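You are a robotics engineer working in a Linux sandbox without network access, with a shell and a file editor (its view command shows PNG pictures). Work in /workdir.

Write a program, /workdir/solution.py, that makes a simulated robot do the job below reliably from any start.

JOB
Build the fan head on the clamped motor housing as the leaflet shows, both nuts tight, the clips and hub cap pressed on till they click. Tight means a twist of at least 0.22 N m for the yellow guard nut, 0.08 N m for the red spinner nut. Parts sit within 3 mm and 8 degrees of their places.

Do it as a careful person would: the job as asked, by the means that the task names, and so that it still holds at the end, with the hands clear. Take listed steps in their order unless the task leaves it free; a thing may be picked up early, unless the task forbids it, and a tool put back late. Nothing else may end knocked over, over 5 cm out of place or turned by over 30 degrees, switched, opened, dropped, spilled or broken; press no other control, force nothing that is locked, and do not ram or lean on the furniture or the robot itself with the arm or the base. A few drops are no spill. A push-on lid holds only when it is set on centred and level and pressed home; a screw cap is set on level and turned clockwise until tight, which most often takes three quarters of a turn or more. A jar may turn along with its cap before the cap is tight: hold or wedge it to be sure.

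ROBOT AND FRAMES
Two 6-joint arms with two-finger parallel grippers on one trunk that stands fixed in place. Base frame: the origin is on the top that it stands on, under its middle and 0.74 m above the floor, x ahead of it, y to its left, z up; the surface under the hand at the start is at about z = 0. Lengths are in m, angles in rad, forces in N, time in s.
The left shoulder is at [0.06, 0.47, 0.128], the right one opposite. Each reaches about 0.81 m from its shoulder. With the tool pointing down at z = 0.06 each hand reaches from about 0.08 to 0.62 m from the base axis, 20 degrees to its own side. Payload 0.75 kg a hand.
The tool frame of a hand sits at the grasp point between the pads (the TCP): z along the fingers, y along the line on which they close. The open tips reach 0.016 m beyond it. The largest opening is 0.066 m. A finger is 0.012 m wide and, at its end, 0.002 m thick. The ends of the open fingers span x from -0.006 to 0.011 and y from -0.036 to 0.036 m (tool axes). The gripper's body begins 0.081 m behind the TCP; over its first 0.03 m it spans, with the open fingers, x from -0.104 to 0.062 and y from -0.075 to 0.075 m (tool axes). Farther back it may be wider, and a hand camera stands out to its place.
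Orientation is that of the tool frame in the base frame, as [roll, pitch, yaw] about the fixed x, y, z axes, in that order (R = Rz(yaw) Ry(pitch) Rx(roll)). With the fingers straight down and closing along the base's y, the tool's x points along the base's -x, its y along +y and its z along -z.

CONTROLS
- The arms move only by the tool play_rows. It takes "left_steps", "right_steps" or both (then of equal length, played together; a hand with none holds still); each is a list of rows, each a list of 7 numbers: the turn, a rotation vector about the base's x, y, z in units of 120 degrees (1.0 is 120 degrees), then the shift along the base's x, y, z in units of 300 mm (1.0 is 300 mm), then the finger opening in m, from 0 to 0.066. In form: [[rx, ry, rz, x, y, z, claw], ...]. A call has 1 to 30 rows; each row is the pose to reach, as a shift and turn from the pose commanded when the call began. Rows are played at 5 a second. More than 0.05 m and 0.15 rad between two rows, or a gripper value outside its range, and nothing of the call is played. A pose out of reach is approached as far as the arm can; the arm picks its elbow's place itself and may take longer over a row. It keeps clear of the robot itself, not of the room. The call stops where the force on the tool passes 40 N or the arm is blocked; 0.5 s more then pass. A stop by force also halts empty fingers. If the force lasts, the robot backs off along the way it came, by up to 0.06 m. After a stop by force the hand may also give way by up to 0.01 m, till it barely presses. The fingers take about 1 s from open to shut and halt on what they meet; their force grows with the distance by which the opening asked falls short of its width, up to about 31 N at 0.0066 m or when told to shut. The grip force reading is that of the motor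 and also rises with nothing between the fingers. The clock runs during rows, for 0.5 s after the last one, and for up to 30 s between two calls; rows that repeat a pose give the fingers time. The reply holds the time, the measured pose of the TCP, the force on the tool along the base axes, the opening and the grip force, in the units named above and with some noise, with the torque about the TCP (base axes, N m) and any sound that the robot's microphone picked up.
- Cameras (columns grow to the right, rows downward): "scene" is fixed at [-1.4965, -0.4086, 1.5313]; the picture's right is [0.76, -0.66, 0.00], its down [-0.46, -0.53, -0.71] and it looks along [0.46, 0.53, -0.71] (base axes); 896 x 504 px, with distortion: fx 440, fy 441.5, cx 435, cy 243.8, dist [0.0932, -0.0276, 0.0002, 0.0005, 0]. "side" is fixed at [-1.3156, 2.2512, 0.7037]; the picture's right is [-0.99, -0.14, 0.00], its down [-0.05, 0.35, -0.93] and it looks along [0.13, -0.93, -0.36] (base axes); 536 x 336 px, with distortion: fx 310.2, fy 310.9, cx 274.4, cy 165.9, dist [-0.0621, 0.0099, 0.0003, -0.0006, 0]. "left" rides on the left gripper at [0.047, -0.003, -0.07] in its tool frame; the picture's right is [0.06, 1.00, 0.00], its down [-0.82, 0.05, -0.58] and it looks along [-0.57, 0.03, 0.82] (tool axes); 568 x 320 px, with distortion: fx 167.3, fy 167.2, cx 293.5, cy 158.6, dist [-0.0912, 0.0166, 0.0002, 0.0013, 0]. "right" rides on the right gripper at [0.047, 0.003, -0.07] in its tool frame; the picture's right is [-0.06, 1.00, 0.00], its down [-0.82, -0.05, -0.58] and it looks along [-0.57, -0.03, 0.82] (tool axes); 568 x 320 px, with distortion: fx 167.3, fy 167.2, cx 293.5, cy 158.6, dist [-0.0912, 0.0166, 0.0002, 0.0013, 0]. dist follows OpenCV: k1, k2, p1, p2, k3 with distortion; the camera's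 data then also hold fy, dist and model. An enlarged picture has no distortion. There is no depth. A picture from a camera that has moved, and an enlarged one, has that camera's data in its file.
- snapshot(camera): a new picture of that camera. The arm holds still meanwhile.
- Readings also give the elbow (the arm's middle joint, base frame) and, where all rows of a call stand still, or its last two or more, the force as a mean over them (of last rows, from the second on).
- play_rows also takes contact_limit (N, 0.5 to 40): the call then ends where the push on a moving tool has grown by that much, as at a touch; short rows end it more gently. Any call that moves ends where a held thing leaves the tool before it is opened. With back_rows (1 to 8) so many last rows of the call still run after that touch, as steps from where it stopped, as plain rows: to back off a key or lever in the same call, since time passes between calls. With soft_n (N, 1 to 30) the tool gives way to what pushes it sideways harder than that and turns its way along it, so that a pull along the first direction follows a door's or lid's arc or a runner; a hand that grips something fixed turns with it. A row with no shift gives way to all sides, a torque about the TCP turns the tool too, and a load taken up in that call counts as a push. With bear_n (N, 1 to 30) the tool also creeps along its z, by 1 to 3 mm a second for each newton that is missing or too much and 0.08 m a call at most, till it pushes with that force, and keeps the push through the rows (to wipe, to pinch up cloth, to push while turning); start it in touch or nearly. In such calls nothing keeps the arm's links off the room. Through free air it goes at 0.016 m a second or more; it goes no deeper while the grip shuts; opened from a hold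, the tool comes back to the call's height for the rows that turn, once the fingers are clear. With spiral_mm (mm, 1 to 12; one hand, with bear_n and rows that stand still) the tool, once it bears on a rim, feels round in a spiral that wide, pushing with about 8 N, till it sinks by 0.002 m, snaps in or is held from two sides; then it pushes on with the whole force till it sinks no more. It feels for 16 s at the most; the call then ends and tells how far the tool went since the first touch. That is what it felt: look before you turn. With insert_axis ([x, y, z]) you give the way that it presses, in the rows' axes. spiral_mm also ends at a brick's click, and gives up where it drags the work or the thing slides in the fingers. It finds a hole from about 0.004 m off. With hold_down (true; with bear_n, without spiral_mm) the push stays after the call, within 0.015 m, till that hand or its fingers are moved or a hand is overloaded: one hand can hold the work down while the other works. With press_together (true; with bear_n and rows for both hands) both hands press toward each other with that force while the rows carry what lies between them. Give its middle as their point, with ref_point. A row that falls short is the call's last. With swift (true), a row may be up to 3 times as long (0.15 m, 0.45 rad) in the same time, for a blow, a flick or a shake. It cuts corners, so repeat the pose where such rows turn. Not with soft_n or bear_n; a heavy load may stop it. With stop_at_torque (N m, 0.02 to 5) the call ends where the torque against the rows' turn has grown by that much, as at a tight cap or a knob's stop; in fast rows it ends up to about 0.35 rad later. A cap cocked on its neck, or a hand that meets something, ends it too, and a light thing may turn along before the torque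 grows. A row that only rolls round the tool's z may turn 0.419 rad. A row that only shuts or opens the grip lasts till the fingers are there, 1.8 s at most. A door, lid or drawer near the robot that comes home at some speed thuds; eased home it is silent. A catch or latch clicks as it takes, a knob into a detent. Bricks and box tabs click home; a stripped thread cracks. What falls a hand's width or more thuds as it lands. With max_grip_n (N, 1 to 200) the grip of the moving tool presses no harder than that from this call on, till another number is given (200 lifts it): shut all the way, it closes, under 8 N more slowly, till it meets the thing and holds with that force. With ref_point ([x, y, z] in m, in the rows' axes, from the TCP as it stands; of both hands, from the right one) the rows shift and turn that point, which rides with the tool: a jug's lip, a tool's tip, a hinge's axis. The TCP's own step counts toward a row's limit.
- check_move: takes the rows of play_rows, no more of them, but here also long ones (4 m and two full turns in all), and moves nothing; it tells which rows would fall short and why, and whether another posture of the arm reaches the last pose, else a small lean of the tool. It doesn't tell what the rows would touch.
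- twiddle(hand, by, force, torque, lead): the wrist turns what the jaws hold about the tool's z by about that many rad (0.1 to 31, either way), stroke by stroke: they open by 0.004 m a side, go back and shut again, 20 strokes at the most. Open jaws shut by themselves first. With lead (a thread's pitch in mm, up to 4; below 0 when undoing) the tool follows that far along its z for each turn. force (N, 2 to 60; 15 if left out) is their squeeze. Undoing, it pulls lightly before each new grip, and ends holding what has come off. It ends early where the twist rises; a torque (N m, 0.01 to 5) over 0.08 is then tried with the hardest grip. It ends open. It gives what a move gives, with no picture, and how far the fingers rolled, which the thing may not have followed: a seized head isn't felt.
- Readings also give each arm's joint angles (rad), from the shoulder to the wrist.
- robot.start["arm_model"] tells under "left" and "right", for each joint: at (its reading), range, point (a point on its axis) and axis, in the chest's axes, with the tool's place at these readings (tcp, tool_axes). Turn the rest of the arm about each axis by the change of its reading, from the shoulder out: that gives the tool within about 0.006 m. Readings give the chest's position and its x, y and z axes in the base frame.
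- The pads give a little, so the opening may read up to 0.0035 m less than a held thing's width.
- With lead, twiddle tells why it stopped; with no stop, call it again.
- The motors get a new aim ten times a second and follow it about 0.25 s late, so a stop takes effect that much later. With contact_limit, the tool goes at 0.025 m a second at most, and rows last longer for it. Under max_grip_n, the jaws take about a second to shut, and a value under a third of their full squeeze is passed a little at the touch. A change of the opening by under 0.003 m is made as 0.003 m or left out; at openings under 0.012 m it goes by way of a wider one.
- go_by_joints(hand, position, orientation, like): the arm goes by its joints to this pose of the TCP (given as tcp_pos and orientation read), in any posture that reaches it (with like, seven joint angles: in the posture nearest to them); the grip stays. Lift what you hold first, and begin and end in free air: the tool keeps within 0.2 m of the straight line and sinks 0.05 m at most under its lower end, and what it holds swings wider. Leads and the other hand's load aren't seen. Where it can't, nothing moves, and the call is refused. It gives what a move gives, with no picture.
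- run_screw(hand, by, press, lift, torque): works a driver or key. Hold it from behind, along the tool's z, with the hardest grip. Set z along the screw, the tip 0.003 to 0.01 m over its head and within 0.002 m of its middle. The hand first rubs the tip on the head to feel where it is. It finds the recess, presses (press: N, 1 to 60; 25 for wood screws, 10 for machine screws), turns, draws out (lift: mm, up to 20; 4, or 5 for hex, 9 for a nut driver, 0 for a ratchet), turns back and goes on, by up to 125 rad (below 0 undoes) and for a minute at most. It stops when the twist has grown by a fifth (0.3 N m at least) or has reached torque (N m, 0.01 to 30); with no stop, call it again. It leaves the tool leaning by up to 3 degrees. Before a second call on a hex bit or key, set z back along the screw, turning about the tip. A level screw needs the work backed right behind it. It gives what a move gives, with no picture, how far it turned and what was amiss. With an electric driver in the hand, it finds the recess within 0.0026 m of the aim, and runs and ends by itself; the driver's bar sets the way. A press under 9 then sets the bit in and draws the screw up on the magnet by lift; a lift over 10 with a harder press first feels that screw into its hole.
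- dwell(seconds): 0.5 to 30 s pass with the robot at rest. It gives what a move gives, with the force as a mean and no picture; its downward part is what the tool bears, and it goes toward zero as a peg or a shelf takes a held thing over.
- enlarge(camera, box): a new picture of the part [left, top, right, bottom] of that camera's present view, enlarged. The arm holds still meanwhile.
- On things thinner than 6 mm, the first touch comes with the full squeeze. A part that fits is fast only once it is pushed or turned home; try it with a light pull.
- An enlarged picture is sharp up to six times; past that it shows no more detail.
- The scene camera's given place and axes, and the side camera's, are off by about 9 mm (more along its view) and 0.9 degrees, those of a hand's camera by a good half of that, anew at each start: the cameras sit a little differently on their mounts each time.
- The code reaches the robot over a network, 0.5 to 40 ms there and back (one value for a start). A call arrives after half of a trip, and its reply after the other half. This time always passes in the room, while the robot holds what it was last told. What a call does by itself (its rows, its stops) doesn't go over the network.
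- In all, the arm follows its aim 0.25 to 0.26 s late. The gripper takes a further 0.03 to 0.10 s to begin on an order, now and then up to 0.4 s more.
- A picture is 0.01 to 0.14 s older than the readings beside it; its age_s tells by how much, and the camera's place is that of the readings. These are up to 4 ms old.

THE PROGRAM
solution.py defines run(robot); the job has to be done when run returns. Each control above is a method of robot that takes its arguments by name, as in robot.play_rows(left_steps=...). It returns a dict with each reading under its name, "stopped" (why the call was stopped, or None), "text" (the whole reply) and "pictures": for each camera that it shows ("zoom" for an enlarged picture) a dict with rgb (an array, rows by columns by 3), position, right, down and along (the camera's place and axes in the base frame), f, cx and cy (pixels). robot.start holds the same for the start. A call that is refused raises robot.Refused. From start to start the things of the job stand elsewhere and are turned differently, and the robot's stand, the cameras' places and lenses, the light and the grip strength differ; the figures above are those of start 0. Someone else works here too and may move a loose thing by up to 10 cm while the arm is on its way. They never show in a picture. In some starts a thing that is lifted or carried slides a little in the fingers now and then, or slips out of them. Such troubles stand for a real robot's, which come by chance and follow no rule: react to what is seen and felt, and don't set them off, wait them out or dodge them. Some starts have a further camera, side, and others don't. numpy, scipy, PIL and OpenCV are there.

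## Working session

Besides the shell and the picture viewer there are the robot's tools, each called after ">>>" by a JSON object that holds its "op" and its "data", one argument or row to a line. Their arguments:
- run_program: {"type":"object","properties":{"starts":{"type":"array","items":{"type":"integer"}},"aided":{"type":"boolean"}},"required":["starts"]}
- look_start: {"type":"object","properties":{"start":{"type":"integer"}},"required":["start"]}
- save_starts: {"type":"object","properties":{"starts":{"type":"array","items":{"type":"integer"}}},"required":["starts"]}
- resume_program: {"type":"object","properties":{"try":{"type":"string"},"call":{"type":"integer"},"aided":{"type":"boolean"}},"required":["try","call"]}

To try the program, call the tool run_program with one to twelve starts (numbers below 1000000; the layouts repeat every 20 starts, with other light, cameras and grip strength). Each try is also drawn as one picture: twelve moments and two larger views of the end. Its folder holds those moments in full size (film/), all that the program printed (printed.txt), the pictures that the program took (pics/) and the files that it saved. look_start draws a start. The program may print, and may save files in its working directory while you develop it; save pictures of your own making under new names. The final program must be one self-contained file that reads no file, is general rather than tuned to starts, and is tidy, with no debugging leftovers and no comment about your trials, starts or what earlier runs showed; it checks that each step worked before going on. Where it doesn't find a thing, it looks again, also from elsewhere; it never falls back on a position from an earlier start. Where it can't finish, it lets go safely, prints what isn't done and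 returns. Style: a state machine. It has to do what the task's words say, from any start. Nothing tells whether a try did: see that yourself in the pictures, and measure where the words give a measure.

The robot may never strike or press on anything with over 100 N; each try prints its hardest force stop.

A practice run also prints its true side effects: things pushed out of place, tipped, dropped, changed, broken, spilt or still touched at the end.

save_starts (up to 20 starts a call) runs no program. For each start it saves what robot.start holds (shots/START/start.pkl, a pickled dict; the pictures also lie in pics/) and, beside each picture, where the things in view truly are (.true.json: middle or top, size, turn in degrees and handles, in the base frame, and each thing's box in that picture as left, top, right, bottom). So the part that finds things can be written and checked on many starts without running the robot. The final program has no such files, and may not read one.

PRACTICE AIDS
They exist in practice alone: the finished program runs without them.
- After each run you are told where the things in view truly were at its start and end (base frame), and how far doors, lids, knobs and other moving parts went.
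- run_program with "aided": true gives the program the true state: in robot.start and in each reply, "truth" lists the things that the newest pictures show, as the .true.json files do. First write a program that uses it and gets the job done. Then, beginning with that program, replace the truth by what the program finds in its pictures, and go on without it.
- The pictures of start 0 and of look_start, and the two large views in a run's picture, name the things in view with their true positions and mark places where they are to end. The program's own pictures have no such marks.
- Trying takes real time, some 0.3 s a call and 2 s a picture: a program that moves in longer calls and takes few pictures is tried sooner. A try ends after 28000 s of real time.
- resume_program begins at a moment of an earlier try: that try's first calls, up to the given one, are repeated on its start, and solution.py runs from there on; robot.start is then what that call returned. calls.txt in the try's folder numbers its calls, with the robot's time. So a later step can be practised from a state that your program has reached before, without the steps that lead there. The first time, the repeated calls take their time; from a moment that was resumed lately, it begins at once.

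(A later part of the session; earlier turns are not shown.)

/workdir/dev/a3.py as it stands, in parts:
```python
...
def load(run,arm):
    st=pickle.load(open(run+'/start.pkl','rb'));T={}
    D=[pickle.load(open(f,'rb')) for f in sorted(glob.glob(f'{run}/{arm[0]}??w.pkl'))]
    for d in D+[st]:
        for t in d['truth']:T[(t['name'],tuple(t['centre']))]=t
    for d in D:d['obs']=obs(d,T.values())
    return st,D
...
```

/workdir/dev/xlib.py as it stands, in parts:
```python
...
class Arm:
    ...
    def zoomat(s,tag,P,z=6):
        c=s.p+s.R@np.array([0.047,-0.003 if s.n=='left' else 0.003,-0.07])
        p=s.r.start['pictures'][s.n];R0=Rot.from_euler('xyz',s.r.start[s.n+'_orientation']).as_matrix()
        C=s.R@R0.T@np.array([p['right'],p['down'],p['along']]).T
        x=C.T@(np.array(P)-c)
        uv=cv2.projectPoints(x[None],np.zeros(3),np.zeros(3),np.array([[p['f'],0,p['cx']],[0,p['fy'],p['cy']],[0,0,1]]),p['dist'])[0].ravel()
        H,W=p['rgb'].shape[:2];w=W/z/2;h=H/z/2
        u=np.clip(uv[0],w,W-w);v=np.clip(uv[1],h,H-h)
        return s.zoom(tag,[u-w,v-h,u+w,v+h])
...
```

View /workdir/dev/a.png

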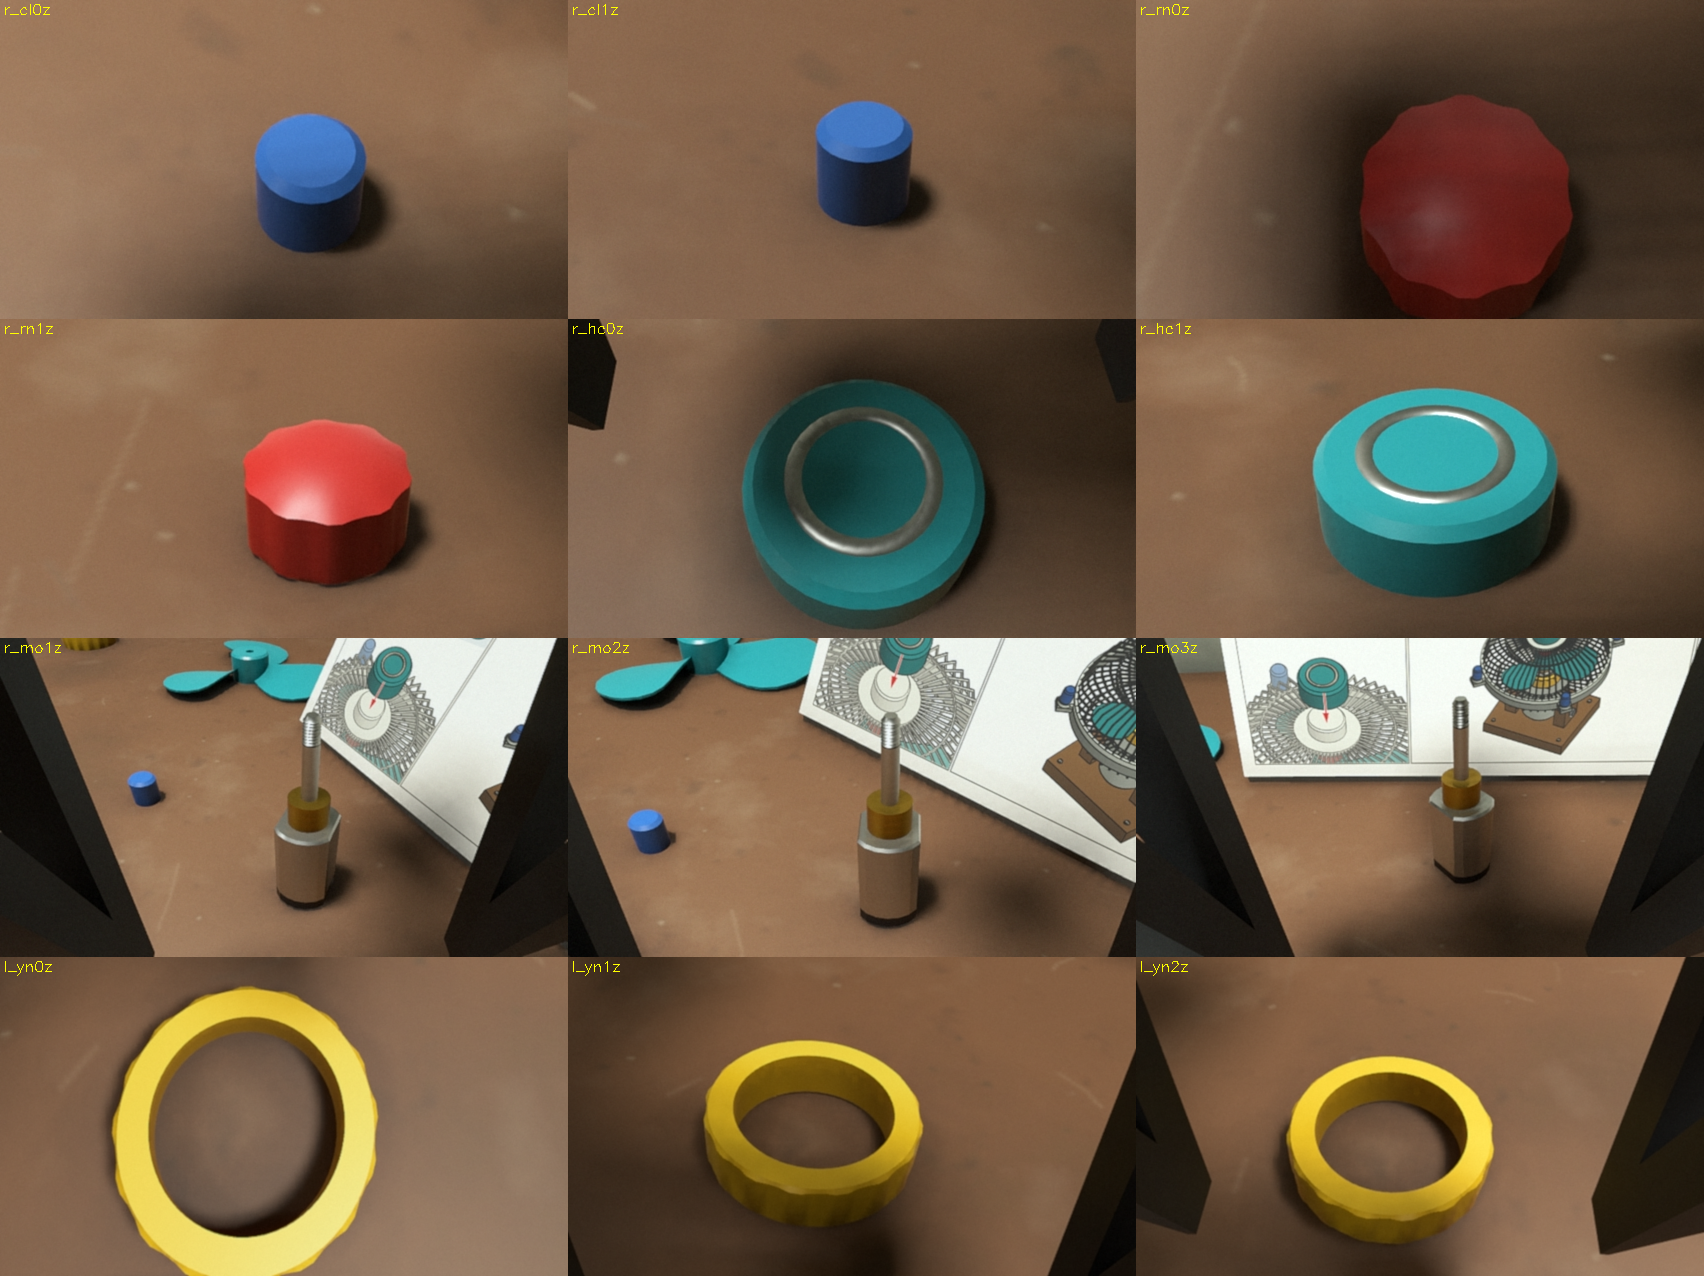

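View /workdir/dev/b.png

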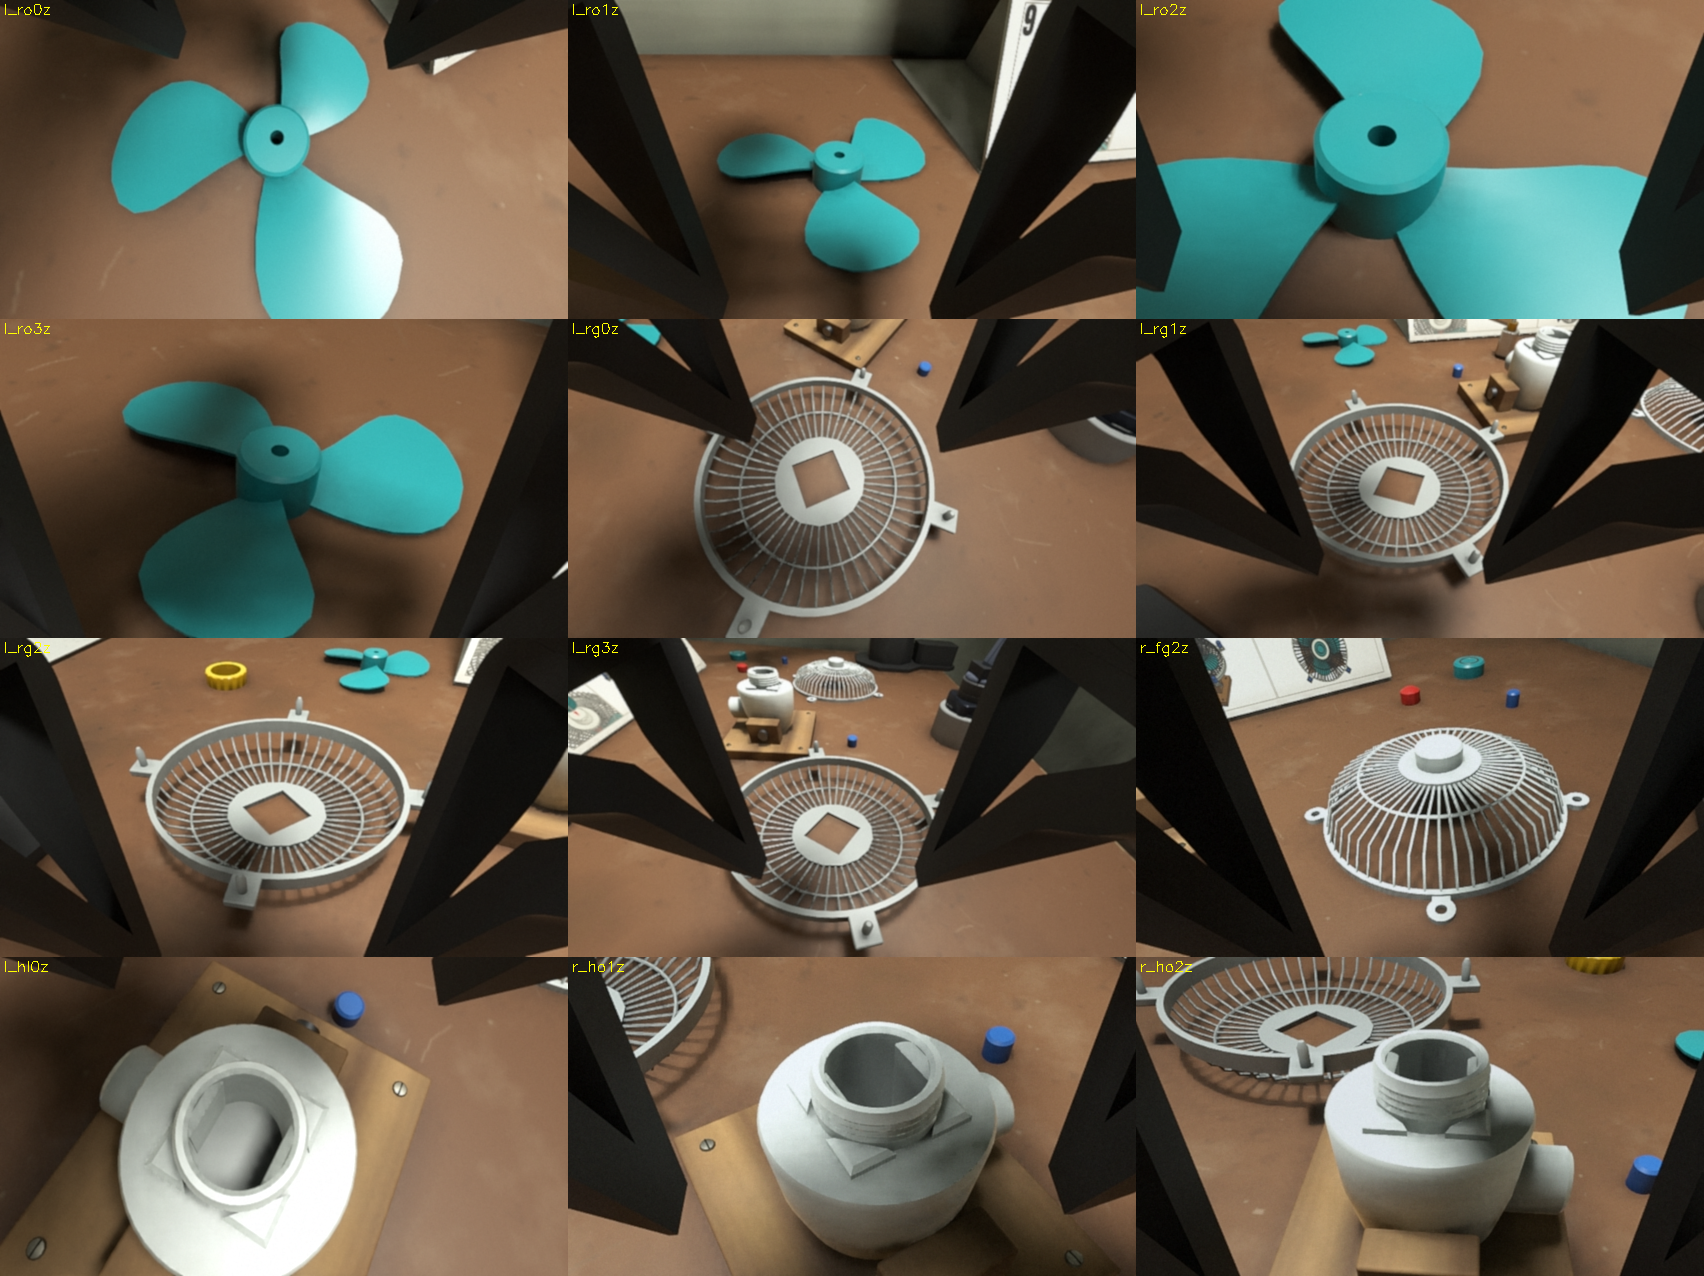

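```bash
cd /workdir; mkdir -p src; cat > src/a_base.py <<'E'
import math

import cv2
import numpy as np

UP = np.array([0.0, 0.0, 1.0])
JOINTS = [0, 1, 3, 4, 5, 6]


# ---------------------------------------------------------------- poses

def turn(vector):
    return cv2.Rodrigues(np.asarray(vector, float))[0]


def turn_vector(matrix):
    return cv2.Rodrigues(np.ascontiguousarray(matrix))[0].ravel()


def pose(position=(0, 0, 0), rotation=None):
    result = np.eye(4)
    result[:3, 3] = position
    if rotation is not None:
        result[:3, :3] = rotation
    return result


def level_pose(x, y, z, yaw=0.0):
    return pose((x, y, z), turn(UP * yaw))


def inverse(frame):
    back = frame[:3, :3].T
    return pose(-back @ frame[:3, 3], back)


def apply(frame, points):
    return np.asarray(points, float) @ frame[:3, :3].T + frame[:3, 3]


def nudged(frame, step):
    """The frame after a step (shift, turn) given in its own axes."""
    return frame @ pose(step[:3], turn(step[3:]))


def step_between(first, second):
    relative = inverse(first) @ second
    return np.r_[relative[:3, 3], turn_vector(relative[:3, :3])]


def cross_matrix(v):
    return np.array([[0, -v[2], v[1]], [v[2], 0, -v[0]], [-v[1], v[0], 0]])


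def carry_step(frame):
    """Matrix that restates a small step, given in a frame's own axes, in its parent's axes."""
    result = np.zeros((6, 6))
    result[:3, :3] = result[3:, 3:] = frame[:3, :3]
    result[:3, 3:] = cross_matrix(frame[:3, 3]) @ frame[:3, :3]
    return result


def yaw_of(frame):
    return math.atan2(frame[1, 0], frame[0, 0])


def wrap(angle, period=2 * math.pi):
    return (angle + period / 2) % period - period / 2


def heading(angle):
    return np.array([math.cos(angle), math.sin(angle), 0.0])


def length(vector):
    return float(np.linalg.norm(vector))


def pointing_down(yaw):
    """Tool axes with the fingers straight down and the camera looking towards `yaw`."""
    return turn(UP * yaw) @ np.diag([-1.0, 1.0, -1.0])


def camera_pose(picture):
    axes = np.array([picture['right'], picture['down'], picture['along']]).T
    return pose(picture['position'], turn(turn_vector(axes)))


def tool_reading(reply, side):
    roll, pitch, yaw = reply[side + '_orientation']
    axes = turn([0, 0, yaw]) @ turn([0, pitch, 0]) @ turn([roll, 0, 0])
    return pose(reply[side + '_tcp_pos'], axes)


class Chain:
    """Kinematics of one arm."""

    def __init__(self, start, side):
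        model = start['arm_model'][side]
        chest = np.array(start['chest position'])
        self.at = np.array(model['at'])[JOINTS]
        self.limits = np.array(model['range'])[JOINTS]
        self.points = np.array(model['point'])[JOINTS] + chest
        axes = np.array(model['axis'])[JOINTS]
        self.axes = axes / np.linalg.norm(axes, axis=1)[:, None]
        self.tool = pose(np.array(model['tcp']) + chest, turn(turn_vector(np.array(model['tool_axes']).T)))
        self.shoulder = self.points[1]

    def forward(self, angles):
        """Tool pose, its Jacobian (base axes, about the TCP) and the joints' places."""
        rotation, shift = np.eye(3), np.zeros(3)
        axes, points = np.empty((6, 3)), np.empty((6, 3))
        for i in range(6):
            axes[i] = rotation @ self.axes[i]
            points[i] = rotation @ self.points[i] + shift
            rotation = rotation @ turn(self.axes[i] * (angles[i] - self.at[i]))
            shift = points[i] - rotation @ self.points[i]
        tool = pose(shift, rotation) @ self.tool
        arms = tool[:3, 3] - points
        sweeps = axes[:, [1, 2, 0]] * arms[:, [2, 0, 1]] - axes[:, [2, 0, 1]] * arms[:, [1, 2, 0]]
        return tool, np.vstack([sweeps.T, axes.T]), points

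    def solve(self, tool, angles):
        """Joint angles near `angles` that give the tool pose, or None."""
        angles = np.array(angles, float)
        for _ in range(40):
            now, jacobian, _ = self.forward(angles)
            miss = np.r_[tool[:3, 3] - now[:3, 3], turn_vector(tool[:3, :3] @ now[:3, :3].T)]
            if np.abs(miss).max() < 2e-5:
                return angles
            step = np.linalg.solve(jacobian.T @ jacobian + 1e-6 * np.eye(6), jacobian.T @ miss)
            angles += step * min(1.0, 0.4 / np.abs(step).max())
        return None


class View:
    """One picture of a hand camera, with the motor angles at which it was taken."""

    def __init__(self, picture, arm=None, angles=None):
        self.rgb = np.asarray(picture['rgb'], np.float32)
        self.height, self.width = self.rgb.shape[:2]
        self.focal = np.array([picture['f'], picture.get('fy', picture['f'])])
        self.centre = np.array([picture['cx'], picture['cy']])
        self.dist = picture.get('dist')
        self.arm, self.angles = arm, angles

    def project(self, points):
        """Pixels of points given in the camera's axes."""
        flat = points[..., :2] / np.maximum(points[..., 2:], 1e-3)
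        if self.dist is not None:
            k1, k2, p1, p2, _ = self.dist
            a, b = flat[..., 0], flat[..., 1]
            r2 = a * a + b * b
            gain = 1 + k1 * r2 + k2 * r2 * r2
            flat = np.stack([a * gain + 2 * p1 * a * b + p2 * (r2 + 2 * a * a),
                             b * gain + p1 * (r2 + 2 * b * b) + 2 * p2 * a * b], -1)
        return flat * self.focal + self.centre

    def rays(self, pixels):
        """Directions, in the camera's axes, of the given pixels."""
        pixels = np.asarray(pixels, float)
        flat = (pixels - self.centre) / self.focal
        ones = np.ones(flat.shape[:-1] + (1,))
        for _ in range(0 if self.dist is None else 12):
            flat = flat + (pixels - self.project(np.concatenate([flat, ones], -1))) / self.focal
        return np.concatenate([flat, ones], -1)

    def inside(self, pixels, margin=0.0):
        u, v = pixels[..., 0], pixels[..., 1]
        return (u >= margin) & (v >= margin) & (u <= self.width - 1 - margin) & (v <= self.height - 1 - margin)

    def sample(self, pixels, image=None):
        pixels = np.clip(pixels, -1e4, 1e4).astype(np.float32)
        return cv2.remap(self.rgb if image is None else image, pixels[..., 0], pixels[..., 1],
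                         cv2.INTER_LINEAR, borderMode=cv2.BORDER_REPLICATE)
E
cat > dev/off.py <<'E'
import sys,pickle,glob;sys.path.insert(0,'/workdir/src')
from a_base import *
np.set_printoptions(precision=2,suppress=True,linewidth=170)
class OArm:
    def __init__(s,st,side,off=None):
        s.side=side;s.chain=Chain(st,side);s.mount=inverse(tool_reading(st,side))@camera_pose(st['pictures'][side]);s.x=np.zeros(12) if off is None else np.array(off,float)
    def cam(s,q): return nudged(s.chain.forward(q+s.x[:6])[0]@s.mount,s.x[6:12])
def loadv(f,arm):
    d=pickle.load(open(f+'.pkl','rb'));q=arm.chain.solve(camera_pose(d['pic'])@inverse(arm.mount),d['q'][JOINTS])
    v=View(d['pic'],arm,q);v.name=f.split('/')[-1];v.truth=d['truth'];v.w=d['w'];return v
def rect(v,cam,O,U,V,ur,vr,res,grid=0.01):
    us=np.arange(ur[0],ur[1],res);vs=np.arange(vr[1],vr[0],-res)
    X=np.array(O)+us[None,:,None]*np.array(U)+vs[:,None,None]*np.array(V)
    px=v.project(apply(inverse(cam),X));a=v.sample(px);a[~v.inside(px)]=0;a=np.ascontiguousarray(a.astype(np.uint8)[:,:,::-1]);b=a.copy()
    for u in np.arange(np.ceil(ur[0]/grid),ur[1]/grid):
        x=int(round((u*grid-ur[0])/res));cv2.line(b,(x,0),(x,len(vs)),(0,255,0),1);cv2.putText(a,'%d'%round(u*grid*1e3),(x+1,10),0,0.35,(0,255,255))
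    for u in np.arange(np.ceil(vr[0]/grid),vr[1]/grid):
        y=int(round((vr[1]-u*grid)/res));cv2.line(b,(0,y),(len(us),y),(0,255,0),1);cv2.putText(a,'%d'%round(u*grid*1e3),(0,y-1),0,0.35,(0,255,255))
    return cv2.addWeighted(a,0.75,b,0.25,0)
def show(ims,cols,out='/workdir/dev/a.png'):
    h=max(a.shape[0] for a in ims);w=max(a.shape[1] for a in ims);n=(len(ims)+cols-1)//cols
    G=np.zeros((n*h,cols*w,3),np.uint8)
    for i,a in enumerate(ims):G[i//cols*h:i//cols*h+a.shape[0],i%cols*w:i%cols*w+a.shape[1]]=a
    cv2.imwrite(out,G)
E
cat > dev/g1.py <<'E'
from off import *
st=pickle.load(open('/workdir/runs/006_start4/start.pkl','rb'))
L=OArm(st,'left');L.x[:6]=np.array([-29.3,-1.25,-5.5,85.6,0,-86])*1e-3
L.x[6:9]=L.mount[:3,:3].T@(np.array([1.33,-1.47,.06])*1e-3);L.x[9:]=L.mount[:3,:3].T@np.radians([-.42,-.6,.81])
r='/workdir/runs/006_start4/'
ims=[]
for n,z in(('l_hl0z',.012),('l_hl1z',.012),('l_hl2z',.012),('l_hl0z',.08),('l_hl1z',.08),('l_hl2z',.08)):
    v=loadv(r+n,L);ims.append(rect(v,L.cam(v.angles),(0.31,0.03,z),(1,0,0),(0,1,0),(-.08,.08),(-.09,.09),.0003))
show(ims,3)
E
cd dev; python3 g1.py
```

```text
(no output)
```

View /workdir/dev/a.png

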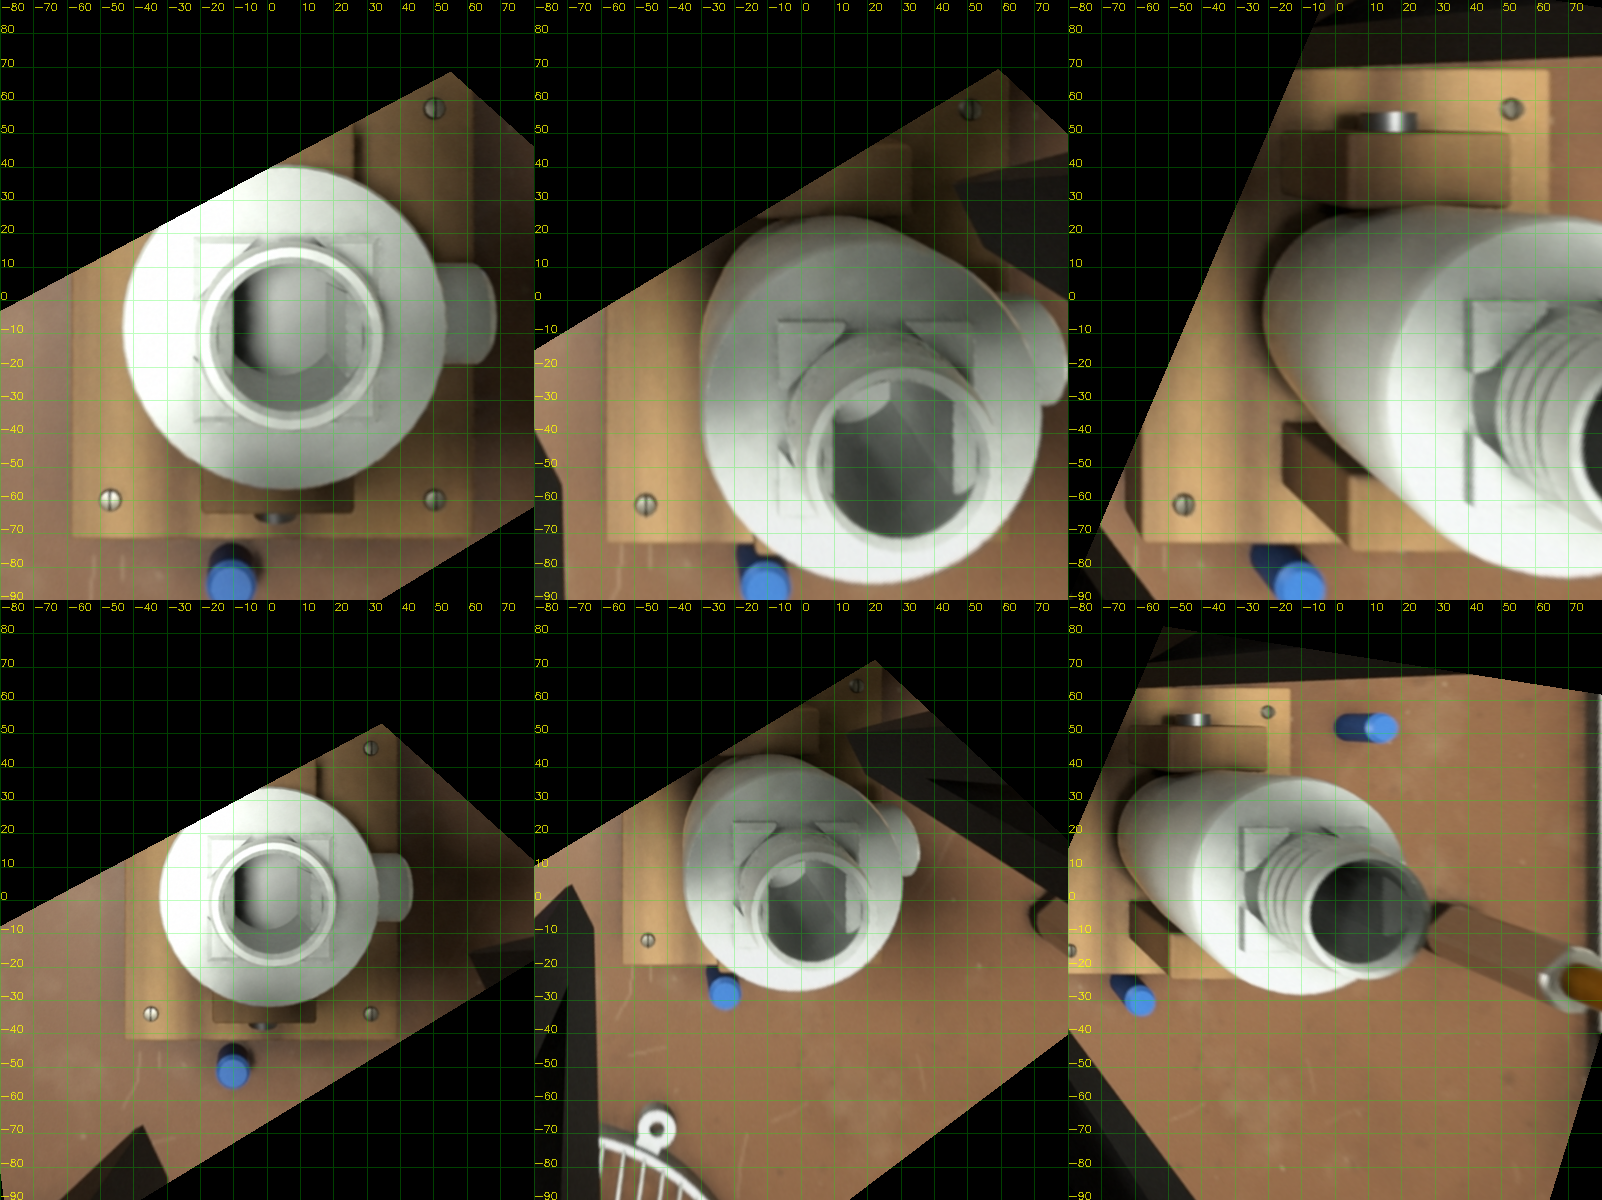

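```bash
cd /workdir; cat > dev/g2.py <<'E'
from off import *
st=pickle.load(open('/workdir/runs/006_start4/start.pkl','rb'))
L=OArm(st,'left');L.x[:6]=np.array([-29.3,-1.25,-5.5,85.6,0,-86])*1e-3
L.x[6:9]=L.mount[:3,:3].T@(np.array([1.33,-1.47,.06])*1e-3);L.x[9:]=L.mount[:3,:3].T@np.radians([-.42,-.6,.81])
r='/workdir/runs/006_start4/'
ims=[]
a=np.radians(-33)
for n,z in(('l_rg0z',.002),('l_rg0z',.03),('l_rg2z',.03)):
    v=loadv(r+n,L);ims.append(rect(v,L.cam(v.angles),(0.214,0.227,z),heading(a),heading(a+np.pi/2),(-.105,.105),(-.105,.105),.0004))
a=np.radians(170)
for n,z in(('l_ro0z',.01),('l_ro2z',.02)):
    v=loadv(r+n,L);ims.append(rect(v,L.cam(v.angles),(0.541,0.232,z),heading(a),heading(a+np.pi/2),(-.075,.075),(-.075,.075),.0003))
v=loadv(r+'l_yn0z',L);ims.append(rect(v,L.cam(v.angles),(0.436,0.392,.013),heading(a),heading(a+np.pi/2),(-.035,.035),(-.035,.035),.00015))
show(ims,3)
E
cd dev; python3 g2.py
```

```text
(no output)
```

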